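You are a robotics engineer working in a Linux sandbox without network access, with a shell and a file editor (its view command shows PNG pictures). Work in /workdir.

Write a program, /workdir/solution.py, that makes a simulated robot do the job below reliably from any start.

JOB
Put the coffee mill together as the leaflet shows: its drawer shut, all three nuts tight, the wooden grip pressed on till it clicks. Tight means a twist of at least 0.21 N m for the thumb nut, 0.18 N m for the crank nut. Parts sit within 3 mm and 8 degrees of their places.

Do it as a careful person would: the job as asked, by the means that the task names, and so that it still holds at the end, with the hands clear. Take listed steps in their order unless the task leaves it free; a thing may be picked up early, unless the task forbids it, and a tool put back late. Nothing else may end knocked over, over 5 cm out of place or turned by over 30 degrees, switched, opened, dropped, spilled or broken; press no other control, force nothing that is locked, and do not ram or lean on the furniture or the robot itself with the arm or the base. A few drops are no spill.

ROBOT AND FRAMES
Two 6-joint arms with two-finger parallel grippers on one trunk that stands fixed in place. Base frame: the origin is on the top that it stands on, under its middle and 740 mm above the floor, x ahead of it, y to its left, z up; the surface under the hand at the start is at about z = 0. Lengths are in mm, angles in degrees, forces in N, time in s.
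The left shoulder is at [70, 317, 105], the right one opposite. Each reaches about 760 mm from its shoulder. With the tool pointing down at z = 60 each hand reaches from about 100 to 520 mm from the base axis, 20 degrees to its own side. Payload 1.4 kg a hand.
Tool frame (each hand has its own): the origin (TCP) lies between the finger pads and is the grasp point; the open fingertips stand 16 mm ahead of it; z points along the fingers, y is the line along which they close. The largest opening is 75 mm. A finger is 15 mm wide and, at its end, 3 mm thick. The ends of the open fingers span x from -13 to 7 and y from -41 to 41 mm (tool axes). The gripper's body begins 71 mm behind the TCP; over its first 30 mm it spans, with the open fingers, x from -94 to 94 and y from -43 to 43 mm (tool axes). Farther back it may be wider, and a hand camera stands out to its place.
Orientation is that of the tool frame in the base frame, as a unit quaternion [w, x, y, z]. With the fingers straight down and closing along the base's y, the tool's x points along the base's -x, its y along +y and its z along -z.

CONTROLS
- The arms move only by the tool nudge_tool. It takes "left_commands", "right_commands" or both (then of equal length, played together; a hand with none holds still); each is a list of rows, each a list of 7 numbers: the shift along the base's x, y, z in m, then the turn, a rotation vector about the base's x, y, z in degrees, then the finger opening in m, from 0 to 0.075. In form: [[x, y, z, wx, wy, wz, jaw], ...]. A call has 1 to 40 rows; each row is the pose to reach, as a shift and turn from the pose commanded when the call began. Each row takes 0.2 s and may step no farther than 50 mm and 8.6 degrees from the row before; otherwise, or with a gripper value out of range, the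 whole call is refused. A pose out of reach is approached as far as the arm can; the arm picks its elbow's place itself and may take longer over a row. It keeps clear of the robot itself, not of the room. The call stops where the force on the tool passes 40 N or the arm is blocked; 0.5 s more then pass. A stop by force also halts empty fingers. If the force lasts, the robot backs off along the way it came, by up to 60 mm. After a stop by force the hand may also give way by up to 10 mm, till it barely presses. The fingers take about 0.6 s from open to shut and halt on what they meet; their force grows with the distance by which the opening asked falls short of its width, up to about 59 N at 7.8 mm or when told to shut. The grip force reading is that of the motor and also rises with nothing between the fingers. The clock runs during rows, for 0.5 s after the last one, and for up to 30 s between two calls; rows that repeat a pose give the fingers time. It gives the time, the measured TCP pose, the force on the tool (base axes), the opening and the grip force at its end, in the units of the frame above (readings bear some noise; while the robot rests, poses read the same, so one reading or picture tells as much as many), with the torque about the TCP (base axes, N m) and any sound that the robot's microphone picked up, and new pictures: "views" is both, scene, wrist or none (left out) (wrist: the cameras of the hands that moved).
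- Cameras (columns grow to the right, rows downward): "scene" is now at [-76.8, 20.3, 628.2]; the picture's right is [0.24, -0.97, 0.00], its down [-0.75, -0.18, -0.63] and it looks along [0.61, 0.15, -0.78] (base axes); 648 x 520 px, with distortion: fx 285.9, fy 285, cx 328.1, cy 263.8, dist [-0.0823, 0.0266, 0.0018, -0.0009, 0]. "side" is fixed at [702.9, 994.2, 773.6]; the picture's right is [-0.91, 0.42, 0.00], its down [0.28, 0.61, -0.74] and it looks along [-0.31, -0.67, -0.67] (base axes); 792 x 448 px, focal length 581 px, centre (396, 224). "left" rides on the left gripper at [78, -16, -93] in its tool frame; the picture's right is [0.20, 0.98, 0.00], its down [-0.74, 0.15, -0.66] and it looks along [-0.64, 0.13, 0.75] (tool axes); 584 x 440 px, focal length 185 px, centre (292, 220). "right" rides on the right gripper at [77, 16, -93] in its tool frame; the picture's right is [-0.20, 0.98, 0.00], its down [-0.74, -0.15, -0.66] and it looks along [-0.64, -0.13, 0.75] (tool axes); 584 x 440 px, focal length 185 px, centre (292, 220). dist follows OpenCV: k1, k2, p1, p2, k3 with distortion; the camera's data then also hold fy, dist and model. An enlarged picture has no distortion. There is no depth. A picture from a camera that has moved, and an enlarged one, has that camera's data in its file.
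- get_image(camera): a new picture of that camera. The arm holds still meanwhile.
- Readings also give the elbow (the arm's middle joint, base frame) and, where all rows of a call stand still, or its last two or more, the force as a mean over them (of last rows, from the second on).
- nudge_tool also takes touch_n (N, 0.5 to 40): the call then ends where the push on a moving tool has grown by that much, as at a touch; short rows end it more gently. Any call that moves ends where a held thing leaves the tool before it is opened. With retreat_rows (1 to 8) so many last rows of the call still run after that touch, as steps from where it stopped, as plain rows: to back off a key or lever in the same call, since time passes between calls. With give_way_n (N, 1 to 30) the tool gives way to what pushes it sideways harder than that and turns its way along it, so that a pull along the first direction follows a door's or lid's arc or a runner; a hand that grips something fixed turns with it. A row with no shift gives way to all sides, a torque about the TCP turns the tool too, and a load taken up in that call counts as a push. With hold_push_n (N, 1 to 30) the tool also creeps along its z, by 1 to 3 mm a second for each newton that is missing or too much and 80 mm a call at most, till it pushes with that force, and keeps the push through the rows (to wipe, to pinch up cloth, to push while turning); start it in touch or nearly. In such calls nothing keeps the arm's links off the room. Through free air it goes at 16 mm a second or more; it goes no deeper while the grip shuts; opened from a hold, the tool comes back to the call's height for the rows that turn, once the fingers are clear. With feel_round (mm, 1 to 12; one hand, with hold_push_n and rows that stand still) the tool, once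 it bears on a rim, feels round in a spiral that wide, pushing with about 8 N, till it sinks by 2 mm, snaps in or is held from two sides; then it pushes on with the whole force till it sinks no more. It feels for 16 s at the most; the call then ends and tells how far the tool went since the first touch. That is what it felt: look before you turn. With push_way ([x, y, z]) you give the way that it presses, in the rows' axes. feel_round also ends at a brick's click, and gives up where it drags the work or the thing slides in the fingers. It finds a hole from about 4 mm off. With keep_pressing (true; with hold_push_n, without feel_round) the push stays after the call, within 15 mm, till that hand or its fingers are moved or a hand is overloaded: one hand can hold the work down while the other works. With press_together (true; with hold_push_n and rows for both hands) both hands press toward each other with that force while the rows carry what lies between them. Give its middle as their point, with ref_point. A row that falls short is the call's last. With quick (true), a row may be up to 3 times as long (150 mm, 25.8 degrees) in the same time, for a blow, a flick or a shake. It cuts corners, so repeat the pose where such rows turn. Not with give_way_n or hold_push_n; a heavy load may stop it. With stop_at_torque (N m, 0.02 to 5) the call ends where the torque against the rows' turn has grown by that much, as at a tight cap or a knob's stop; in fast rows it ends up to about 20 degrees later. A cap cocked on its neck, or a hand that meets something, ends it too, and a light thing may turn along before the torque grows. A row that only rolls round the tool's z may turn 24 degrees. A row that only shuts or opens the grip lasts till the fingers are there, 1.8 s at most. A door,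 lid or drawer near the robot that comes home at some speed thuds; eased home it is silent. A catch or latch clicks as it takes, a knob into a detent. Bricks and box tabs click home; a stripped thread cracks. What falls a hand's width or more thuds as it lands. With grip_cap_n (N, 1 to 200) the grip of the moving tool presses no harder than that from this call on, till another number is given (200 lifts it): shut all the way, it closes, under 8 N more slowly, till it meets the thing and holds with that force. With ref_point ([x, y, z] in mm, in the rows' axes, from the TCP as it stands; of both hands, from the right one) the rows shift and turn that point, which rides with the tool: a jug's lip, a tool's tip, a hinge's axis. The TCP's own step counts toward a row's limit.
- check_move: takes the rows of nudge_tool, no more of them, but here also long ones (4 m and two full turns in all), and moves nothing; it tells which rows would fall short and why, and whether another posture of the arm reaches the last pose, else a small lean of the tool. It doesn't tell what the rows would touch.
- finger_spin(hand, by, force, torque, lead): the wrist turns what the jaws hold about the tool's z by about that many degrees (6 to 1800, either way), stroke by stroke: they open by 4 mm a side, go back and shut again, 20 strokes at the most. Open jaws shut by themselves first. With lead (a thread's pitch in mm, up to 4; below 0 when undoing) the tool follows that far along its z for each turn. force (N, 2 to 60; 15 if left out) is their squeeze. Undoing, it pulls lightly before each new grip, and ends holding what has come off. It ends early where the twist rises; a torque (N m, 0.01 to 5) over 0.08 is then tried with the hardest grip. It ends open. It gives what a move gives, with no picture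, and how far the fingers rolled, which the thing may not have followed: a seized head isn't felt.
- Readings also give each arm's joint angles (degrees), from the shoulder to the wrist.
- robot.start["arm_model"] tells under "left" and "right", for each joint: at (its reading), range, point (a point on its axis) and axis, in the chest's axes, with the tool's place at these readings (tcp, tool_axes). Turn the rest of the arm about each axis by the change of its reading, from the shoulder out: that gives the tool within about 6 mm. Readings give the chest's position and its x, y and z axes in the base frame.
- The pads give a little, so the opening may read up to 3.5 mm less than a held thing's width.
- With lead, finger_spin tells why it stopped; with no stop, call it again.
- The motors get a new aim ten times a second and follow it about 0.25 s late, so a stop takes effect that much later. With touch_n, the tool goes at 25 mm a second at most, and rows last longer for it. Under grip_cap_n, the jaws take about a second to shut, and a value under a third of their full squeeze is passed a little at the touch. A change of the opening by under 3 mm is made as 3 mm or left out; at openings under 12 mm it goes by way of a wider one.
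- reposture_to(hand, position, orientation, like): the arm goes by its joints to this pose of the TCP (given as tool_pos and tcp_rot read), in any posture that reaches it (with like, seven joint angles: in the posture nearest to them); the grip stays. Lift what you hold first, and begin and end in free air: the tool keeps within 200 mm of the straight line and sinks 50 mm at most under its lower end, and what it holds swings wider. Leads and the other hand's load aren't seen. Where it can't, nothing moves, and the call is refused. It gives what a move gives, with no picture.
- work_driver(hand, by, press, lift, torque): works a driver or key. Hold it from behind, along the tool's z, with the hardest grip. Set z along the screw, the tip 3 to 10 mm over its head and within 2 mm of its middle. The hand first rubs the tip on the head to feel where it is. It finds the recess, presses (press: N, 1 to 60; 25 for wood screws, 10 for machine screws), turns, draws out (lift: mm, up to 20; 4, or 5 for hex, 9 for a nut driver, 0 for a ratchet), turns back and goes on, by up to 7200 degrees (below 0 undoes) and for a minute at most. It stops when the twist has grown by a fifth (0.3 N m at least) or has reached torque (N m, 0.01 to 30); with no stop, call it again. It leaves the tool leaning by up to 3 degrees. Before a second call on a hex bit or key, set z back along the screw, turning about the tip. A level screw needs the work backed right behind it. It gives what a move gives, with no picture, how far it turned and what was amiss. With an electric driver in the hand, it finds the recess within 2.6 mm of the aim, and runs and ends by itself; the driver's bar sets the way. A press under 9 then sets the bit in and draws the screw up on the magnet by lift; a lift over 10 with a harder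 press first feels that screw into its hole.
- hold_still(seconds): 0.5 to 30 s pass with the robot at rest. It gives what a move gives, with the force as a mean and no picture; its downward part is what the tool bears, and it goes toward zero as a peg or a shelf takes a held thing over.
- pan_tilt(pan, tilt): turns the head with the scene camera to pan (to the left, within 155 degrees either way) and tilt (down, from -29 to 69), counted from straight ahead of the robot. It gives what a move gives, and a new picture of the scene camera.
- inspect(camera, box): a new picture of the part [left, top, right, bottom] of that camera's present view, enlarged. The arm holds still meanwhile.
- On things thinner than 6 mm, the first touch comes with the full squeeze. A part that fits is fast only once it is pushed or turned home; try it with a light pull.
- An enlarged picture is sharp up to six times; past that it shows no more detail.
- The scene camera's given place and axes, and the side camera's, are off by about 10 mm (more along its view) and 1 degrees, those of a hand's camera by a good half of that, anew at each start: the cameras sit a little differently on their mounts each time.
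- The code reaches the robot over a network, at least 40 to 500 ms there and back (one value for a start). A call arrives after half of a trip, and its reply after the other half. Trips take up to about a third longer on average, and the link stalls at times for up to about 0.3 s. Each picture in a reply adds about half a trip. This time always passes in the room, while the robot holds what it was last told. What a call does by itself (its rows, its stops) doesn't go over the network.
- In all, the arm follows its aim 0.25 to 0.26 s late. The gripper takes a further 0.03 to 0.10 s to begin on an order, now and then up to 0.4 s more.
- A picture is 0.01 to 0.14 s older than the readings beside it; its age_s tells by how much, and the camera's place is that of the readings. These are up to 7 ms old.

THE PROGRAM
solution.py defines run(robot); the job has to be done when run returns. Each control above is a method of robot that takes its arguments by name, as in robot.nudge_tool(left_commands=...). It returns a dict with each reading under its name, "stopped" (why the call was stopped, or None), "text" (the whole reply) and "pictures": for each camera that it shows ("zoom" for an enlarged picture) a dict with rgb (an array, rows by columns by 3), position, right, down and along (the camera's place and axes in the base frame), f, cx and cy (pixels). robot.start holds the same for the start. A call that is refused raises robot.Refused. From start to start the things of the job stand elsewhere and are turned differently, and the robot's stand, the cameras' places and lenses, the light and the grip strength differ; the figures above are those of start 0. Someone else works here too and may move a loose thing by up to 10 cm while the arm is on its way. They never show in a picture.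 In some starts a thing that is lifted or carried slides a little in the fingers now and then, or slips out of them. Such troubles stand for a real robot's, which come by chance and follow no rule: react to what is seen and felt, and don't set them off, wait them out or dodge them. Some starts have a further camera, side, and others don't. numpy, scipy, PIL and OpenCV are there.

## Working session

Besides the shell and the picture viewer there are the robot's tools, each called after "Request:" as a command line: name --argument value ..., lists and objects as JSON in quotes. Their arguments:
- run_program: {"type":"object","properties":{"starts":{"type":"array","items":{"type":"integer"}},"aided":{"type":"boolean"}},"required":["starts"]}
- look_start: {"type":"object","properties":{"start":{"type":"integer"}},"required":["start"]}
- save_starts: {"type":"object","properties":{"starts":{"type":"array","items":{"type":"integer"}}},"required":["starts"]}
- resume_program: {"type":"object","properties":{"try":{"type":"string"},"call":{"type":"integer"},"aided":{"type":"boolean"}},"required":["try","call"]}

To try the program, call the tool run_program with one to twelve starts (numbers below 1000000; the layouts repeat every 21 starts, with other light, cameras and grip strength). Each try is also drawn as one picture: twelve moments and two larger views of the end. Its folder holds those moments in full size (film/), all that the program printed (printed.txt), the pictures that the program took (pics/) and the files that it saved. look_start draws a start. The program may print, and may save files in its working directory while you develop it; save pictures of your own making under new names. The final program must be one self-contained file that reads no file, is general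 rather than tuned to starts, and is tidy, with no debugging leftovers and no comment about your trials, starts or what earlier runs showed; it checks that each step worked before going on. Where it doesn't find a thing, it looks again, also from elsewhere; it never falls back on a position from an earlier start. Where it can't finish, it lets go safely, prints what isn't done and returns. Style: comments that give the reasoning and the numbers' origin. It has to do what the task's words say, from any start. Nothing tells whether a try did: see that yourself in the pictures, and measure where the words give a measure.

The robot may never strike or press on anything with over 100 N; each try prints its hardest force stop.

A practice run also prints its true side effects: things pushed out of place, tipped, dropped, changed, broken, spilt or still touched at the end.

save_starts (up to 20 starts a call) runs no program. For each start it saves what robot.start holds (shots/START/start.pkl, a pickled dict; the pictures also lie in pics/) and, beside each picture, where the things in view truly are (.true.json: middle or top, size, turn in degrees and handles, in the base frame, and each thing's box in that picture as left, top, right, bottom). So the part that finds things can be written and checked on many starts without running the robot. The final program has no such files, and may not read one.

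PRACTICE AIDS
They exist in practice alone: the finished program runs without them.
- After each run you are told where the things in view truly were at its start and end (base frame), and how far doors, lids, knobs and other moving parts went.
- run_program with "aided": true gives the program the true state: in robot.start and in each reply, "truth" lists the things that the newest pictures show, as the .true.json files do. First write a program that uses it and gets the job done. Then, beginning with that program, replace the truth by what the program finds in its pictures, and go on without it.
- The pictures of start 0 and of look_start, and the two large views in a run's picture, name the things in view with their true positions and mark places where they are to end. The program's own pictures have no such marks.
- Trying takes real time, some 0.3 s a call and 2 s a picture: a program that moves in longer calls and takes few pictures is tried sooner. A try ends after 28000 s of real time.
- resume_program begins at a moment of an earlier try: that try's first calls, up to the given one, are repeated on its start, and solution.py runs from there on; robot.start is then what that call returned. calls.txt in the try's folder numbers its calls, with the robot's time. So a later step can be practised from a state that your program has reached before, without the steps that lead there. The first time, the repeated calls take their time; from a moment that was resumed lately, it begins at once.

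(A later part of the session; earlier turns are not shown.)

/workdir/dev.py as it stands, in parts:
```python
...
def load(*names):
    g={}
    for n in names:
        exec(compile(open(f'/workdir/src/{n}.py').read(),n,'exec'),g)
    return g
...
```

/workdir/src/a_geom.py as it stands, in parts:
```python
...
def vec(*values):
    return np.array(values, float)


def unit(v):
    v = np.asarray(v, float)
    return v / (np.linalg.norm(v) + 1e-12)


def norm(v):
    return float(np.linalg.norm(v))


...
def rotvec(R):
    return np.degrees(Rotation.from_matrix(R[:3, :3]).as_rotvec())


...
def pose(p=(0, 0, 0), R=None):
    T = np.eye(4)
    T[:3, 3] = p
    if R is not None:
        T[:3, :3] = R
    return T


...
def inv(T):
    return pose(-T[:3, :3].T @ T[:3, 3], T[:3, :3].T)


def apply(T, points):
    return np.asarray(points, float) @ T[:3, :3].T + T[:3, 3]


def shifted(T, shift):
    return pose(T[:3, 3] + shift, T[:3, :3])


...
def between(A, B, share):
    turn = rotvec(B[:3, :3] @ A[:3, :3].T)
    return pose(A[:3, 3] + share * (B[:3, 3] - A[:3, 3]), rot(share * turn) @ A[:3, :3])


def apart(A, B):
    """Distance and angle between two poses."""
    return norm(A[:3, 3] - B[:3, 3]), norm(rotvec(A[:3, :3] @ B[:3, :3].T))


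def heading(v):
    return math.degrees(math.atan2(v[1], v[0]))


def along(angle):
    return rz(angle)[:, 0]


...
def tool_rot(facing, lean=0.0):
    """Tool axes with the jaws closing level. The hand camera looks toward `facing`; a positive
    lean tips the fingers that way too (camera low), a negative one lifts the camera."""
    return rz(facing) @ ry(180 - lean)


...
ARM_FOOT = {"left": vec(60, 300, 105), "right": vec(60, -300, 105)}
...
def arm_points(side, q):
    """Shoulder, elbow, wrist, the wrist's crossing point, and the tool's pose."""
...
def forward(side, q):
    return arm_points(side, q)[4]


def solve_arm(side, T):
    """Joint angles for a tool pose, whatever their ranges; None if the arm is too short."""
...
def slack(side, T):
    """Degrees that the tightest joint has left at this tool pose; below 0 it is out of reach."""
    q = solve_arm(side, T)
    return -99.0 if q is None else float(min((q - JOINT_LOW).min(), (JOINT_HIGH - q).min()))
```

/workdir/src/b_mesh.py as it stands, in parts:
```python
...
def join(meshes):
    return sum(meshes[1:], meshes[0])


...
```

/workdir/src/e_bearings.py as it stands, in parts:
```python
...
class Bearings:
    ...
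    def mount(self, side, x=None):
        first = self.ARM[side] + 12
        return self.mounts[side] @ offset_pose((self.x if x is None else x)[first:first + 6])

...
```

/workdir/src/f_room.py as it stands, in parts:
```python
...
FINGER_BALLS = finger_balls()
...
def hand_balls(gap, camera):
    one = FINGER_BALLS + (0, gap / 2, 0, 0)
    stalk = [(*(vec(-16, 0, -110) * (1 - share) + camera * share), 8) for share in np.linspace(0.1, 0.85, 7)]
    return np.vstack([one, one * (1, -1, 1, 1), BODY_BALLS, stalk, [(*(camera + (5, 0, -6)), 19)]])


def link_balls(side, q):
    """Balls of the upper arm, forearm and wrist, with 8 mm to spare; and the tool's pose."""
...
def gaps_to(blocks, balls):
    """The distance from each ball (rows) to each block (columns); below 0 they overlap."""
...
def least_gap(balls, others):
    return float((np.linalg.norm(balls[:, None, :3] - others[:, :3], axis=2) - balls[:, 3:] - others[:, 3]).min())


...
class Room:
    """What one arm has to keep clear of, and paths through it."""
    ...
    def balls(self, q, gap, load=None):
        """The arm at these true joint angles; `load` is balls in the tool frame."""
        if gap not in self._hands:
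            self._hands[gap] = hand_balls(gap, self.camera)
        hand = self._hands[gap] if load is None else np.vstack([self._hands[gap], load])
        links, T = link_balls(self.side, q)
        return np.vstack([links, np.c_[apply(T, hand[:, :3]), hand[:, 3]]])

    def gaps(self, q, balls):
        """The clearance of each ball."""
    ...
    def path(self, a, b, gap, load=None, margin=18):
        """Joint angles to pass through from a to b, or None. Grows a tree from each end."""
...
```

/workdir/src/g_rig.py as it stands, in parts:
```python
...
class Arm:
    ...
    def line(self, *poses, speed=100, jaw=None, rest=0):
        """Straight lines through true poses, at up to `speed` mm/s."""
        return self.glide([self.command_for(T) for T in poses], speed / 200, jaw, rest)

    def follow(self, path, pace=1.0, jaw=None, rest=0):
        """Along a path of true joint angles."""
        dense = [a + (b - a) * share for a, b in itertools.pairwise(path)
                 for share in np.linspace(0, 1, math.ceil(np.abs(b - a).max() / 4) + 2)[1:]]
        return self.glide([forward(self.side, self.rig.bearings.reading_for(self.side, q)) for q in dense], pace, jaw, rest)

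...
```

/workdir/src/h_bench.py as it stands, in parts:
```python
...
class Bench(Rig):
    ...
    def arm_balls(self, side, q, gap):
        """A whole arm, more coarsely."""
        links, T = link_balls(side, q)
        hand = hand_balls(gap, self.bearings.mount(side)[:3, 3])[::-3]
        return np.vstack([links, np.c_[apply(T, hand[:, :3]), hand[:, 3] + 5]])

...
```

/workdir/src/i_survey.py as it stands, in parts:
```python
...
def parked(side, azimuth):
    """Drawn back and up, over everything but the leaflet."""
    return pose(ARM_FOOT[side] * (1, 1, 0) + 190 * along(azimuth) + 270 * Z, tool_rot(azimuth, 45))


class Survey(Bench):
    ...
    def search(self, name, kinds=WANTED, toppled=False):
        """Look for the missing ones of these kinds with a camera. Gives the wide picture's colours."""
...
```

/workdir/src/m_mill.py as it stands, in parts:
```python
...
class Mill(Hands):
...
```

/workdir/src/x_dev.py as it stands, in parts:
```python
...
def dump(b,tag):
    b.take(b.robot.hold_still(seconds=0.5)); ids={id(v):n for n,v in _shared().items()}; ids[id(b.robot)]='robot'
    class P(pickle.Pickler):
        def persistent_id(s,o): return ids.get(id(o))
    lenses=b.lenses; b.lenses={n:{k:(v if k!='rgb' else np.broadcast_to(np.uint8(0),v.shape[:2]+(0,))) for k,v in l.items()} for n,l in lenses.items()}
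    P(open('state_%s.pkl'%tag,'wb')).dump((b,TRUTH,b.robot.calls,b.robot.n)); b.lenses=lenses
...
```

```bash
cd /workdir && cat > tmp/x_check.py <<'EOF'
def run(robot):
    b=Mill(robot); rng=np.random.default_rng(1); out=[]
    for arm in b.arms.values():
        arm.line(shifted(arm.T,20*Z)); arm.follow([arm.true_q,solve_arm(arm.side,parked(arm.side,arm.q[0]))],rest=1)
    for az in (5,48,85):
        for arm in b.arms.values():
            arm.follow([arm.true_q,solve_arm(arm.side,parked(arm.side,az if arm.side=='left' else -5))],rest=1)
        arm,other=b.arms['right'],b.arms['left']
        room=Room('right',b.bearings.mount('right')[:3,3],[],b.arm_balls('left',other.q,75))
        for what,count in (('other',110),('own',90 if az==5 else 40),('pole',60 if az==5 else 0)):
            n=0
            while n<count:
                c={'other':ARM_FOOT['left'],'own':ARM_FOOT['right'],'pole':vec(0,0,0)}[what]
                p=c*(1,1,0)+along(rng.uniform(-110,110))*rng.uniform(50,260 if what=='other' else 150)+Z*rng.uniform(15,250 if what=='other' else 90)
                T=pose(p,tool_rot(heading(p-ARM_FOOT['right'])+rng.uniform(-100,100),rng.uniform(-35,60)))
                q=solve_arm('right',T)
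                if q is None or slack('right',T)<0: continue
                gp=room.gaps(q,room.balls(q,40))
                if not -45<gp.min()<12: continue
                away=unit((p-c)*(1,1,0)); T1=shifted(T,70*away+50*Z); q1=solve_arm('right',T1)
                if q1 is None or slack('right',T1)<0: continue
                Ts=[forward('right',arm.q+(q1-arm.q)*s) for s in np.linspace(0,1,13)[1:]]+[between(T1,T,s) for s in np.linspace(0,1,19)[1:]]
                rows=[[float(v) for v in (*(A[:3,3]-arm.aim[:3,3])/1000,*rotvec(A@inv(arm.aim)),0.04)] for A in Ts]
                try: r=robot.check_move(right_commands=rows)['text']
                except robot.Refused as e: r='REFUSED %s'%e
                out.append((what,Ts,other.q.copy(),r)); n+=1
    pickle.dump((out,b.bearings.mounts),open('check.pkl','wb'))
    for k in (0,1,120,220): print(out[k][3][:600])
EOF
./mk tmp/x_check.py; ./lg 032_start38 "STEP 2" | head -50
```

```text
STEP 2 put the drawer in #91 121s cpu 22 real 163
 > take_thing #93 121s cpu 23 drawer way(left lean 20 w55 score 14 extra blk [])
 sight_loose v57 #96 drawer left => fit(0.70 n483 s2.7 [-1.6 0.2 -1.6 0. 0.1 -0. ]) 
 sight_held v58 #101 left => fit(0.47 n252 s1.5 [ 0.3 -0.1 0.5 -0.1 0.1 -0.4]) 
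 sight_held v59 #103 left => fit(0.55 n252 s2.4 [ 0.2 -0.3 -0.2 0.1 0. 0.1]) 
STEP 3 shut the drawer #112 152s cpu 24 real 196
 sight_seated v63 #116 drawer left 2.0 4.0 0.7 1.5 0.3 1.5 => fit(0.67 n353 s3.6 [-0.6 0.9 -2.1 -2.6 -2.6 0.1]) TRUE [ -0.7 -117.2 10. ] yaw -0 tilt 4
 sight_case v64 #124 left 0.5 => None 
 sight_seated v66 #126 drawer left 2.0 4.0 0.7 1.5 0.3 1.5 => fit(0.47 n134 s2.4 [-5. 2. -1.3 -0.7 -0.5 0.4]) TRUE [ 0. -74. 14.] yaw -0 tilt 0
 TROUBLE #126 168s the drawer isn't home ['shut_drawer']
 sight_seated v70 #133 drawer left 2.0 4.0 0.7 1.5 0.3 1.5 => fit(0.49 n246 s1.0 [-1.4 1.2 -0. 0.9 0.9 0. ]) TRUE [ 0. -74. 14.] yaw -0 tilt 0
 sight_seated v72 #140 drawer left 2.0 4.0 0.7 1.5 0.3 1.5 => fit(0.61 n295 s1.3 [-3.3 3.4 0.2 -0. 0.1 0.3]) TRUE [ 0. -59.9 14. ] yaw -0 tilt 0
 TROUBLE #140 182s the drawer isn't home ['shut_drawer']
 sight_seated v76 #147 drawer left 2.0 4.0 0.7 1.5 0.3 1.5 => fit(0.73 n291 s1.3 [ 0. -0.1 0.9 -0.7 -0.8 0.1]) TRUE [ 0. -59.9 14. ] yaw -0 tilt 0
 sight_seated v78 #154 drawer left 2.0 4.0 0.7 1.5 0.3 1.5 => fit(0.74 n288 s1.6 [-0.3 1.2 1.1 -0.8 -0.7 -0.5]) TRUE [ -1.3 -56.3 14. ] yaw -1 tilt 0
STEP 4 bring the case within reach #155 198s cpu 28 real 249
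STEP 5 put the outer burr on #158 201s cpu 29 real 255
 > take_thing #160 201s cpu 30 outer burr way(left lean 35 w35 score 20 extra blk [])
 sight_loose v83 #162 outer burr left => fit(0.55 n305 s2.5 [-1.2 2.3 -2.6 0. 0.1 0.1]) 
 sight_held v84 #167 left => fit(0.63 n294 s1.2 [ 0.2 0.5 0.5 -0. 0.4 0.3]) 
 sight_held v85 #169 left => fit(0.56 n307 s1.1 [-0. -0.1 -0. -0.2 0.1 -1.6]) 
 > feel_in #170 220s cpu 31 left
 sight_seated v87 #178 outer burr left 1.0 1.0 2.0 1.0 1.0 2.0 => fit(0.72 n239 s1.4 [-0.5 1.1 0.3 0.4 0.3 1.5]) TRUE [ 0.7 -0.2 81. ] yaw -59 tilt 0
STEP 6 put the spindle on #179 232s cpu 31 real 292
 > take_thing #180 232s cpu 32 spindle way(left lean 25 w6 score 20 extra blk [])
 sight_loose v89 #182 spindle left => fit(0.70 n545 s1.2 [ 0.6 -2.1 -0.4 -0.1 0.1 -0.9]) 
 TROUBLE #184 240s the fingers met something ['fit', 'put_on', 'fetch', 'w', 'take_thing', 'come_in']
 > take_thing #187 242s cpu 32 spindle way(left lean 25 w6 score 20 extra blk [])
 sight_loose v91 #189 spindle left => fit(0.70 n590 s0.9 [-0.6 -0.8 0.1 -0.1 0.1 -0.5]) 
 sight_held v92 #195 left => fit(0.61 n435 s1.0 [ 0.2 0.2 0.3 1.6 0.5 -0.7]) 
 sight_held v93 #197 left => fit(0.63 n435 s0.6 [0. 0. 0.5 0.4 0.7 0.6]) 
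 sight_held v96 #200 left => fit(0.62 n436 s0.2 [-0. -0. -0.1 -0. 0. 0.3]) 
 sight_tilt v96 #200 left => fit(0.81 n208 s1.2 [0.5 2. 0.7 0.3 0.3 0.1]) TRUE [ 0. -2.3 114. ] yaw 1 tilt 1
 > feel_in #200 256s cpu 33 left
 sight_seated v97 #208 spindle left 1.0 1.0 2.0 1.0 1.0 2.0 => fit(0.74 n497 s2.4 [ 0.5 1.6 -1.5 -0.3 -0.6 3.2]) TRUE [ 0.7 -0.2 65. ] yaw -1 tilt 0
STEP 7 put the thrust washer on #209 270s cpu 33 real 332
 > take_thing #211 270s cpu 34 thrust washer way(left lean 35 w19 score 18 extra blk [])
 sight_loose v100 #213 thrust washer left => fit(0.75 n391 s1.6 [-1.3 -0.8 0.6 -0.1 -0.1 -5.2]) 
 !! #214 279s nudge_tool None ["left hand out of reach, approached as far as the arm can: row 5 (row 5: the arm would meet the robot's body; short by 8.0 mm and 0.0 degre
 TROUBLE #215 280s the fingers met something ['fit', 'put_on', 'fetch', 'w', 'take_thing', 'come_in']
 > take_thing #219 282s cpu 35 thrust washer way(left lean 35 w19 score 18 extra blk [])
 sight_loose v103 #221 thrust washer left => fit(0.76 n386 s1.2 [ 0.2 0.3 0.5 -0.2 -0.1 -0.6]) 
 !! #222 286s nudge_tool None ["left hand out of reach, approached as far as the arm can: row 5 (row 5: the arm would meet the robot's body; short by 8.0 mm and 0.0 degre
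 TROUBLE #223 287s the fingers met something ['fit', 'put_on', 'fetch', 'w', 'take_thing', 'come_in']
 > take_thing #227 289s cpu 36 thrust washer way(left lean 35 w19 score 18 extra blk [])
 sight_loose v106 #229 thrust washer left => fit(0.76 n390 s1.1 [-0.4 -0.5 0.5 -0.1 -0.1 0.3]) 
 !! #230 293s nudge_tool None ["left hand out of reach, approached as far as the arm can: row 5 (row 5: the arm would meet the robot's body; short by 6.0 mm and 0.0 degre
 TROUBLE #231 295s the fingers met something ['fit', 'put_on', 'fetch', 'w', 'take_thing', 'come_in']
 > take_thing #235 296s cpu 37 thrust washer way(left lean 35 w19 score 18 extra blk [])
 sight_loose v109 #237 thrust washer left => fit(0.77 n390 s1.3 [ 0.5 0.5 0.6 -0.2 -0.2 0.9]) 
```

Request:
run_program --starts '[30]'

```text
start 30: the program ran to its end; ended at 155 s after 570 calls; force stops 0; side effects: none; picture: runs/033_start30/film.png
truly, at the start (base frame, mm): mill case middle [344.0, 211.0, 55.0], turned -92.0 degrees; grounds drawer middle [435.0, 556.0, 22.0], turned 119.0 degrees; outer burr middle [286.0, 517.0, 11.0], turned 43.0 degrees; steel spindle middle [323.0, 60.0, 81.0], turned -59.0 degrees; thrust washer middle [384.0, -198.0, 4.0], turned -103.0 degrees; cone burr middle [180.0, 214.0, 11.0], turned 69.0 degrees; spindle sleeve middle [521.0, -182.0, 14.0], turned 24.0 degrees; red hopper middle [374.0, 386.0, 29.0], turned -91.0 degrees; hopper cover middle [477.0, 213.0, 8.0], turned 173.0 degrees; notched grind ring middle [247.0, -57.0, 6.0], turned 13.0 degrees; lock ring middle [149.0, -15.0, 4.0], turned -77.0 degrees; crank arm middle [199.0, 408.0, 14.0], turned 151.0 degrees; thumb nut middle [406.0, -118.0, 8.0], turned -20.0 degrees; thumb nut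 middle [209.0, 37.0, 8.0], turned 120.0 degrees; crank nut middle [184.0, 114.0, 10.0], turned 58.0 degrees; wooden crank grip middle [492.0, 83.0, 13.0], turned 141.0 degrees
truly, at the end (base frame, mm): mill case middle [344.0, 211.0, 55.0], turned -92.0 degrees; grounds drawer middle [435.0, 556.0, 22.0], turned 119.0 degrees; outer burr middle [286.0, 517.0, 11.0], turned 43.0 degrees; steel spindle middle [323.0, 60.0, 81.0], turned -59.0 degrees; thrust washer middle [384.0, -198.0, 4.0], turned -103.0 degrees; cone burr middle [180.0, 214.0, 11.0], turned 69.0 degrees; spindle sleeve middle [521.0, -182.0, 14.0], turned 24.0 degrees; red hopper middle [374.0, 386.0, 29.0], turned -91.0 degrees; hopper cover middle [477.0, 213.0, 8.0], turned 173.0 degrees; notched grind ring middle [247.0, -57.0, 6.0], turned 13.0 degrees; lock ring middle [149.0, -15.0, 4.0], turned -77.0 degrees; crank arm middle [199.0, 408.0, 14.0], turned 151.0 degrees; thumb nut middle [406.0, -118.0, 8.0], turned -20.0 degrees; thumb nut middle [209.0, 37.0, 8.0], turned 120.0 degrees; crank nut middle [184.0, 114.0, 10.0], turned 58.0 degrees; wooden crank grip middle [492.0, 83.0, 13.0], turned 141.0 degrees
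right hand would fall short: row 12, 13, 14, 15, 16, 17, 18, 19, 20, 21, 22, 23, 24, 25, 26, 27, 28, 29, 30 (row 12: the arm would meet the robot's body; short by 37.0 mm and 6.0 degrees; no clear posture reaches the last pose from here; it does with the tool turned by [-6.0, 14.0, -1.0] degrees about the base axes)
right hand would fall short: row 30 (row 30: the arm would meet the robot's body; short by 4.0 mm and 0.0 degrees; no clear posture reaches the last pose from here; it does with the tool turned by [14.0, 4.0, 3.0] degrees about the base axes)
every row is in reach
right hand would fall short: row 26, 27, 28, 29, 30 (row 26: the arm would meet the robot's body; short by 4.0 mm and 0.0 degrees; no clear posture reaches the last pose from here)
```

```bash
cd /workdir && cat > tmp/chk.py <<'EOF'
from tmp.fake import *
import re,collections
out,mounts=pickle.load(open('runs/033_start30/check.pkl','rb'))
D=[] # what, reason, boundary pose, other q, last free poses
for what,Ts,oq,r in out:
    m=re.search(r'\(row (\d+): ([^;]*); short by ([\d.]+) mm and ([\d.]+)',r)
    if not m: D.append((what,'free',Ts[-1],oq)); continue
    k=int(m[1])-1
    if k<13: D.append((what,'early',Ts[k],oq)); continue
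    d=apart(Ts[k-1],Ts[k])[0]; D.append((what,m[2][19:],between(Ts[k],Ts[k-1],min(float(m[3])/d,1)),oq))
cam=mounts['right'][:3,3]
def parts(T):
    q=solve_arm('right',T); links,_=link_balls('right',q); h=hand_balls(40,cam); h[:,:3]=apply(T,h[:,:3]); n=2*len(FINGER_BALLS)
    return dict(upper=links[:5],fore=links[5:10],wrist=links[10:],fing=h[:n],rack=h[n:n+25],motor=h[n+25:n+29],cam=h[n+29:])
if __name__=='__main__':
  print(collections.Counter((d[0],d[1]) for d in D))
  for what in ('own','pole','other'):
   for reason in set(d[1] for d in D if d[0]==what and d[1] not in('free','early')):
    print(what,reason)
    for d in [d for d in D if d[:2]==(what,reason)][:14]:
        P=parts(d[2]); c={'other':ARM_FOOT['left'],'own':ARM_FOOT['right'],'pole':vec(0,0,0)}[what]
        s=' '.join('%s r%.0f z%.0f'%(k,(np.linalg.norm(P[k][:,:2]-c[:2],axis=1)-P[k][:,3]).min(),P[k][(np.linalg.norm(P[k][:,:2]-c[:2],axis=1)-P[k][:,3]).argmin(),2]) for k in ('fing','rack','motor','cam','wrist'))
        print('   ',(d[2][:3,3]-c*(1,1,0)).round(),s)
EOF
./py tmp/chk.py; python3 - <<'EOF'
import pickle
s=pickle.load(open('/workdir/shots/0/start.pkl','rb')) if __import__('os').path.exists('/workdir/shots/0/start.pkl') else None
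print(s and [k for k in s if not k.startswith(('left','right'))])
EOF
```

```text
Counter({('own', "the robot's body"): 122, ('other', 'free'): 108, ('other', 'early'): 101, ('other', 'the other arm'): 67, ('other', "the robot's body"): 54, ('own', 'free'): 37, ('pole', "the robot's body"): 33, ('pole', 'free'): 14, ('pole', 'early'): 13, ('own', 'early'): 11})
own the robot's body
    [-11. 139.  75.] fing r76 z121 rack r72 z134 motor r80 z213 cam r108 z157 wrist r69 z225
    [117. -26.  58.] fing r82 z111 rack r86 z121 motor r120 z130 cam r117 z183 wrist r128 z190
    [ 57. 106.  86.] fing r72 z149 rack r71 z164 motor r86 z242 cam r112 z190 wrist r75 z257
    [93. 83. 32.] fing r81 z92 rack r81 z106 motor r103 z187 cam r76 z117 wrist r87 z240
    [  62. -149.   47.] fing r112 z102 rack r111 z113 motor r134 z126 cam r155 z147 wrist r131 z189
    [ 92. -63.  34.] fing r87 z24 rack r101 z98 motor r136 z107 cam r95 z159 wrist r149 z167
    [  57. -132.   67.] fing r96 z123 rack r96 z134 motor r122 z148 cam r121 z187 wrist r121 z211
    [ 56. 125.  51.] fing r120 z38 rack r132 z122 motor r160 z140 cam r58 z165 wrist r161 z205
    [124. -42.  66.] fing r83 z121 rack r78 z135 motor r66 z219 cam r52 z113 wrist r33 z267
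    [ 62. 113.  68.] fing r79 z126 rack r78 z141 motor r94 z224 cam r119 z173 wrist r80 z277
    [122. -84.  71.] fing r87 z120 rack r81 z134 motor r74 z215 cam r57 z96 wrist r45 z263
    [138.   7.  66.] fing r71 z110 rack r64 z123 motor r57 z201 cam r54 z74 wrist r35 z248
    [109.  88.  69.] fing r88 z125 rack r84 z139 motor r84 z223 cam r50 z120 wrist r56 z272
    [  37. -141.   47.] fing r108 z107 rack r109 z121 motor r130 z201 cam r99 z135 wrist r113 z254
pole the robot's body
    [ 25. -85.  71.] fing r25 z166 rack r33 z175 motor r63 z200 cam r125 z165 wrist r89 z234
    [ -34. -139.   89.] fing r50 z156 rack r53 z169 motor r80 z200 cam r139 z197 wrist r77 z258
    [  80. -114.   82.] fing r28 z117 rack r27 z132 motor r44 z215 cam r100 z185 wrist r28 z266
    [  98. -145.   82.] fing r58 z111 rack r56 z126 motor r58 z209 cam r128 z182 wrist r34 z261
    [112. -95.  82.] fing r29 z109 rack r26 z124 motor r35 z208 cam r98 z182 wrist r20 z258
    [142.  73.  91.] fing r90 z129 rack r80 z141 motor r47 z213 cam r33 z80 wrist r29 z222
    [80. -6. 87.] fing r8 z162 rack r-1 z174 motor r8 z204 cam r85 z195 wrist r23 z259
    [ 31. -73.  75.] fing r19 z156 rack r18 z173 motor r43 z185 cam r92 z179 wrist r46 z246
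    [ 32. -96.  62.] fing r37 z147 rack r36 z159 motor r63 z171 cam r114 z167 wrist r65 z234
    [ 97. -25.  34.] fing r54 z92 rack r55 z105 motor r83 z125 cam r86 z139 wrist r79 z190
    [118.  58.  61.] fing r99 z120 rack r97 z135 motor r94 z218 cam r9 z131 wrist r73 z269
    [168.  63.  67.] fing r114 z106 rack r103 z118 motor r59 z191 cam r38 z59 wrist r38 z200
    [ 9. 88. 68.] fing r36 z124 rack r35 z139 motor r50 z223 cam r74 z163 wrist r31 z274
    [-1. 95. 42.] fing r43 z99 rack r41 z114 motor r52 z197 cam r60 z119 wrist r29 z248
other the other arm
    [ 95. -19.  42.] fing r58 z145 rack r68 z149 motor r103 z137 cam r153 z113 wrist r138 z177
    [ 70. -80. 104.] fing r56 z207 rack r63 z213 motor r98 z205 cam r147 z184 wrist r125 z251
    [ -41. -125.   90.] fing r65 z180 rack r68 z191 motor r99 z199 cam r150 z191 wrist r106 z259
    [ 86. -67.  97.] fing r60 z187 rack r59 z205 motor r82 z203 cam r122 z186 wrist r91 z255
    [ 39. -96. 117.] fing r51 z218 rack r55 z225 motor r89 z219 cam r136 z199 wrist r110 z267
    [ 59. -31. 181.] fing r23 z284 rack r32 z288 motor r67 z274 cam r115 z249 wrist r102 z312
    [ 48. -96. 101.] fing r50 z197 rack r51 z206 motor r81 z209 cam r128 z196 wrist r92 z265
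    [ 30. -66.  88.] fing r36 z185 rack r36 z194 motor r51 z218 cam r122 z180 wrist r88 z249
    [ -43. -155.   89.] fing r66 z160 rack r70 z173 motor r92 z203 cam r161 z197 wrist r98 z259
    [ 54. -92. 107.] fing r64 z210 rack r71 z213 motor r104 z198 cam r149 z171 wrist r136 z234
    [ 35. -80. 110.] fing r36 z210 rack r45 z218 motor r77 z239 cam r136 z196 wrist r109 z264
    [ -14. -170.  119.] fing r123 z189 rack r122 z205 motor r137 z228 cam r172 z219 wrist r131 z288
    [ 32. -99.  98.] fing r35 z190 rack r43 z200 motor r68 z226 cam r137 z197 wrist r94 z266
    [-15. -97.  97.] fing r55 z200 rack r61 z203 motor r94 z186 cam r140 z159 wrist r126 z221
other the robot's body
    [  -8. -156.   67.] fing r98 z141 rack r97 z157 motor r116 z175 cam r154 z174 wrist r109 z239
    [ 72. -92.  42.] fing r64 z134 rack r65 z144 motor r76 z170 cam r152 z142 wrist r108 z211
    [  45. -272.  198.] fing r219 z293 rack r220 z302 motor r247 z306 cam r286 z294 wrist r250 z363
    [ 88. -54.  37.] fing r82 z34 rack r99 z143 motor r125 z129 cam r178 z102 wrist r169 z166
    [  42. -111.   67.] fing r61 z157 rack r63 z168 motor r74 z194 cam r150 z169 wrist r104 z237
    [  44. -106.   55.] fing r58 z147 rack r63 z157 motor r76 z183 cam r151 z154 wrist r107 z222
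    [ 111. -215.   33.] fing r189 z133 rack r192 z141 motor r220 z137 cam r260 z118 wrist r229 z187
    [  65. -105.   52.] fing r108 z49 rack r129 z158 motor r151 z142 cam r204 z115 wrist r196 z177
    [ -51. -144.   43.] fing r90 z134 rack r92 z145 motor r122 z152 cam r170 z143 wrist r127 z211
    [  5. -67.  75.] fing r48 z177 rack r50 z183 motor r69 z202 cam r132 z155 wrist r111 z222
    [ -47. -143.   68.] fing r95 z168 rack r99 z176 motor r131 z173 cam r180 z156 wrist r147 z224
    [  49. -188.   48.] fing r137 z146 rack r146 z155 motor r177 z177 cam r238 z138 wrist r206 z207
    [  30. -264.  120.] fing r191 z201 rack r194 z213 motor r224 z229 cam r270 z227 wrist r222 z292
    [   3. -114.   70.] fing r47 z157 rack r52 z168 motor r65 z196 cam r141 z172 wrist r91 z240
['stopped', 'text', 'clock', 'chest position', 'chest axes', 'head pan, tilt', 'pictures', 'arm_model']
```

```bash
cd /workdir && cat > tmp/chk2.py <<'EOF'
from tmp.chk import *
from scipy.optimize import least_squares
def seg(a,b,n=14): return np.linspace(a,b,n)
own=[d for d in D if d[0]=='own' and 'body' in d[1]]; free=[d for d in D if d[0]=='own' and d[1]=='free']
F=ARM_FOOT['right']*(1,1,0)
Tb=np.array([d[2] for d in own+free]); nb=len(own)
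def box(P,lo,hi): d=np.maximum(lo-P,P-hi); return np.linalg.norm(np.maximum(d,0),axis=-1)+np.minimum(d.max(-1),0)
def model(p):
    x0,z0,x1,z1,bx,by,bz,R,cx,cy,cz,R2=p
    S=seg((x0,0,z0),(x1,0,z1)); P=np.einsum('nij,kj->nki',Tb[:,:3,:3],S)+Tb[:,None,:3,3]-F
    return np.stack([box(P,vec(-bx,-by,-50),vec(bx,by,bz)).min(1)-R, box(P,vec(-cx,-cy,-50),vec(cx,cy,cz)).min(1)-R2])
def res(p):
    d=model(p).min(0); return np.r_[d[:nb],np.minimum(d[nb:],0)]
rng=np.random.default_rng(0); R=[]
for k in range(40):
    p=vec(0,0,-44,-160,37,100,10,60,35,35,100,60)+rng.normal(0,15,12)
    r=least_squares(res,p,loss='soft_l1',f_scale=1.5,max_nfev=60); R.append((r.cost,r.x))
R.sort(key=lambda r:r[0])
for c,x in R[:3]: print(round(c),x.round(1))
e=res(R[0][1]); print(np.percentile(np.abs(e[:nb]),[25,50,75,90,100]).round(1), np.bincount(model(R[0][1]).argmin(0)[:nb]))
for i in np.argsort(-np.abs(e))[:10]: print(i>=nb,(Tb[i,:3,3]-F).round(),round(e[i]),Tb[i,:3,2].round(2),Tb[i,:3,0].round(2))
EOF
./py tmp/chk2.py
```

```text
1051 [ -23.   -44.6 -248.4 -339.1   39.   127.6   87.7   31.9   14.3   12.3   92.1  112.4]
1051 [ -23.   -44.6 -230.3 -331.4   39.   127.6   87.7   31.9   14.3   12.3   92.1  112.4]
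1051 [-207.1 -319.4  -23.   -44.6   39.   127.6   87.7   31.9   14.3   12.3   92.1  112.4]
[ 1.2  3.1  7.6 14.3 54.7] [49 73]
False [ 33. 187.  70.] 55 [ 0.24 -0.23 -0.94] [ 0.68 -0.65  0.34]
False [ 111. -114.   60.] 39 [ 0.22 -0.06 -0.97] [-0.94  0.27 -0.23]
False [161. -21.  77.] 33 [ 0.5  -0.23 -0.83] [-0.75  0.35 -0.55]
False [  87. -102.   35.] 28 [-0.15  0.03 -0.99] [-0.96  0.22  0.16]
False [  77. -146.   32.] 27 [ 0.1  -0.07 -0.99] [-0.81  0.57 -0.13]
False [66. 31. 35.] -24 [-0.37  0.15 -0.92] [-0.85  0.35  0.4 ]
False [ 111. -108.   89.] 22 [ 0.65 -0.08 -0.75] [-0.75  0.09 -0.66]
True [64. 55. 21.] -21 [-0.48  0.24 -0.84] [-0.76  0.37  0.54]
False [82. 50. 47.] -19 [ 0.09 -0.01 -1.  ] [-0.99  0.08 -0.09]
False [  59. -129.   43.] 18 [-0.44 -0.18 -0.88] [-0.82 -0.33  0.48]
```

```bash
cd /workdir && cat > tmp/chk2.py <<'EOF'
from tmp.chk import *
from scipy.optimize import least_squares
S=[d for d in D if 'body' in d[1]]; Fr=[d for d in D if d[1]=='free']; nb=len(S); S=S+Fr
PP=[parts(d[2]) for d in S]
for P in PP: f=P.pop('fing'); n=len(f)//2; idx=np.r_[0:n][FINGER_BALLS[:,2]>-15]; rest=np.r_[0:n][FINGER_BALLS[:,2]<=-15]; P['tip']=f[np.r_[idx,idx+n]][::2]; P['root']=f[np.r_[rest,rest+n]][::2]; c=P.pop('cam'); P['stalk']=c[:-1]; P['cam']=c[-1:]
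K=['fore','wrist','tip','root','rack','motor','stalk','cam']
B={k:np.array([P[k] for P in PP]) for k in K}
def cyl(P,c,r,h,lean=0):
    a=np.hypot(P[...,0]-c[0]-lean*P[...,2],P[...,1]-c[1])-r; u=P[...,2]-h; return np.hypot(np.maximum(a,0),np.maximum(u,0))+np.minimum(np.maximum(a,u),0)
def box(P,lo,hi): d=np.maximum(lo-P,P-hi); return np.linalg.norm(np.maximum(d,0),axis=-1)+np.minimum(d.max(-1),0)
names='Rc Hc bx by bz Rp px lean Rb Hb'.split()+K
def model(p):
    Rc,Hc,bx,by,bz,Rp,px,lean,Rb,Hb=p[:10]; out=[]
    for k,m in zip(K,p[10:]):
        P=B[k][...,:3].copy(); Q=P.copy(); Q[...,1]=np.abs(Q[...,1]); Q=Q-(60,300,0)
        out.append([(d-B[k][...,3]).min(1)-m for d in (cyl(Q,(0,0),Rc,Hc),box(Q,vec(-bx,-by,-50),vec(bx,by,bz)),cyl(P,(px,0),Rp,900,lean/100),cyl(P,(0,0),Rb,Hb))])
    return np.array(out)
P0=vec(50,100,39,102,11,28,0,-10,45,70,*[10]*8)
def res(p):
    d=model(p).min((0,1)); return np.r_[d[:nb],np.minimum(d[nb:],0),(p-P0)*0.03]
rng=np.random.default_rng(0); R=[]
for k in range(14):
    r=least_squares(res,P0+rng.normal(0,12,len(P0)),loss='soft_l1',f_scale=2,max_nfev=40); R.append((r.cost,r.x))
R.sort(key=lambda r:r[0])
for c,x in R[:3]: print(round(c),dict(zip(names,x.round().astype(int).tolist())))
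e=res(R[0][1])[:len(S)]; M=model(R[0][1]); print(np.percentile(np.abs(e[:nb]),[25,50,75,90,100]).round(1))
w=M.reshape(-1,len(S)).argmin(0); print(collections.Counter((K[i//4],'col plate pole base'.split()[i%4]) for i in w[:nb]))
for i in np.argsort(-np.abs(e))[:10]: print(i>=nb,S[i][0],S[i][2][:3,3].round(),round(e[i]),K[w[i]//4],w[i]%4,S[i][2][:3,2].round(2),S[i][2][:3,0].round(2))
EOF
./py tmp/chk2.py
```

```text
1435 {'Rc': 95, 'Hc': 131, 'bx': 57, 'by': 140, 'bz': 79, 'Rp': 45, 'px': 30, 'lean': -29, 'Rb': 68, 'Hb': 104, 'fore': -17, 'wrist': -60, 'tip': -20, 'root': -14, 'rack': -28, 'motor': -23, 'stalk': -35, 'cam': -33}
1436 {'Rc': 95, 'Hc': 131, 'bx': 58, 'by': 140, 'bz': 79, 'Rp': 45, 'px': 30, 'lean': -29, 'Rb': 68, 'Hb': 104, 'fore': -32, 'wrist': -58, 'tip': -21, 'root': -14, 'rack': -32, 'motor': -28, 'stalk': -36, 'cam': -34}
1436 {'Rc': 96, 'Hc': 132, 'bx': 58, 'by': 140, 'bz': 80, 'Rp': 46, 'px': 29, 'lean': -29, 'Rb': 69, 'Hb': 104, 'fore': -11, 'wrist': -64, 'tip': -21, 'root': -15, 'rack': -29, 'motor': -25, 'stalk': -53, 'cam': -34}
[ 1.2  2.7  5.4  9.5 30. ]
Counter({('root', 'col'): 60, ('tip', 'plate'): 46, ('root', 'plate'): 28, ('root', 'base'): 18, ('cam', 'pole'): 17, ('root', 'pole'): 14, ('cam', 'col'): 13, ('cam', 'base'): 8, ('tip', 'col'): 3, ('tip', 'pole'): 1, ('stalk', 'pole'): 1})
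False own [ 147. -402.   35.] 30 cam 0 [-0.15  0.03 -0.99] [-0.96  0.22  0.16]
False own [ 126. -269.   35.] -25 tip 0 [-0.37  0.15 -0.92] [-0.85  0.35  0.4 ]
False own [ 171. -414.   60.] 21 cam 0 [ 0.22 -0.06 -0.97] [-0.94  0.27 -0.23]
False other [ 65. 233.  75.] -21 tip 0 [-0.    0.72 -0.7 ] [ 0.   -0.7  -0.72]
False own [  95. -212.   35.] -20 tip 1 [-0.2  -0.14 -0.97] [-0.78 -0.57  0.24]
True own [ 124. -245.   21.] -18 root 0 [-0.48  0.24 -0.84] [-0.76  0.37  0.54]
False other [152.  70.  32.] 18 cam 3 [ 0.41  0.6  -0.69] [-0.39 -0.57 -0.73]
False other [ 18.  13. 142.] -17 tip 2 [-0.82  0.24 -0.51] [ 0.49 -0.15 -0.86]
False pole [80. -6. 87.] -16 root 2 [-0.18  0.05 -0.98] [ 0.94 -0.28 -0.18]
True own [ 138. -298.   25.] -15 tip 0 [-0.29  0.18 -0.94] [-0.8   0.5   0.34]
```

```bash
cd /workdir && cat > tmp/t.py <<'EOF'
from tmp.chk import *
S=[d for d in D if d[1]=='the other arm']; G=[]
print('parked q',solve_arm('left',parked('left',5)).round())
for d in S:
    P=parts(d[2]); links,T=link_balls('left',d[3]); h=hand_balls(75,mounts['left'][:3,3]); h[:,:3]=apply(T,h[:,:3])
    mine=np.vstack(list(P.values())); O=dict(sh=np.array([[*arm_points('left',d[3])[0],50]]),up=links[:5],fore=links[5:],hand=h)
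    g_={k:least_gap(mine,v) for k,v in O.items()}; k=min(g_,key=g_.get); G.append((k,round(g_[k]),min(P,key=lambda p:least_gap(P[p],O[k]))))
for k in O: print(k,sorted((g,p) for kk,g,p in G if kk==k))
# body: my plain gap at the boundary
r=Room('right',cam,[],None); gs=[]
for d in D:
    if 'body' in d[1]:
        q=solve_arm('right',d[2]); B=r.balls(q,40); gs.append(min(gaps_to(r.solids,B).min(),gaps_to(r.column,B[12:]).min()))
print(np.percentile(gs,[0,10,50,90,97,100]).round())
print(collections.Counter(re.sub(r'[-\d.,\[\] ]+',' ',r.split('degrees',1)[1])[:90] for _,_,_,r in out if 'degrees' in r))
EOF
./py tmp/t.py
```

```text
parked q [  5. -38. 103.  70.  -0.  -0.]
sh [(3, 'fing'), (11, 'fing'), (15, 'fing'), (17, 'fing'), (18, 'fing'), (22, 'fing'), (22, 'fing')]
up [(-12, 'fing'), (-10, 'fing'), (-9, 'rack'), (-5, 'fing'), (-2, 'fing'), (-1, 'fing'), (-1, 'fing'), (5, 'fing'), (5, 'fing'), (8, 'fing'), (8, 'rack'), (8, 'wrist'), (9, 'wrist'), (11, 'rack'), (13, 'fing'), (13, 'fing'), (13, 'fing'), (13, 'fore'), (14, 'fing'), (14, 'fing'), (14, 'fing'), (14, 'fore'), (14, 'fore'), (15, 'fing'), (15, 'wrist'), (16, 'fing'), (16, 'fore'), (16, 'fore'), (16, 'wrist'), (18, 'fing'), (19, 'fing'), (20, 'fing'), (20, 'wrist'), (22, 'fing'), (23, 'motor'), (23, 'wrist'), (24, 'fore'), (24, 'wrist'), (24, 'wrist'), (25, 'fing'), (26, 'fing'), (28, 'cam'), (29, 'rack'), (31, 'wrist'), (33, 'fing'), (33, 'wrist'), (33, 'wrist'), (33, 'wrist'), (34, 'rack'), (35, 'fing'), (37, 'wrist'), (37, 'wrist'), (40, 'rack'), (41, 'wrist'), (42, 'wrist'), (81, 'wrist')]
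fore [(34, 'wrist'), (35, 'wrist'), (41, 'fing')]
hand [(1, 'rack')]
[-54. -23.  13.  36.  46.  51.]
Counter({'; no clear posture reaches the last pose from here)': 188, '; no clear posture reaches the last pose from here; it does with the tool turned by degree': 185, '; another posture of the arm reaches the last pose)': 28})
```

```bash
cd /workdir && ./mk && wc -l src/*.py && ls runs | tail -20
```

```text
   181 src/a_geom.py
    94 src/b_mesh.py
   136 src/c_parts.py
   299 src/d_vision.py
   171 src/d_wcolour.py
   133 src/e_bearings.py
   187 src/f_room.py
   158 src/g_rig.py
   226 src/h_bench.py
   315 src/i_survey.py
   134 src/j_grasps.py
   294 src/k_plan.py
   241 src/l_hands.py
   436 src/m_mill.py
    59 src/x_basic.py
   122 src/x_dev.py
  3186 total
029_start42
029_start45
030_start32
030_start35
030_start36
030_start40
030_start42
030_start45
031_start13
031_start21
031_start29
031_start31
031_start38
032_start13
032_start28
032_start29
032_start30
032_start31
032_start38
033_start30
```

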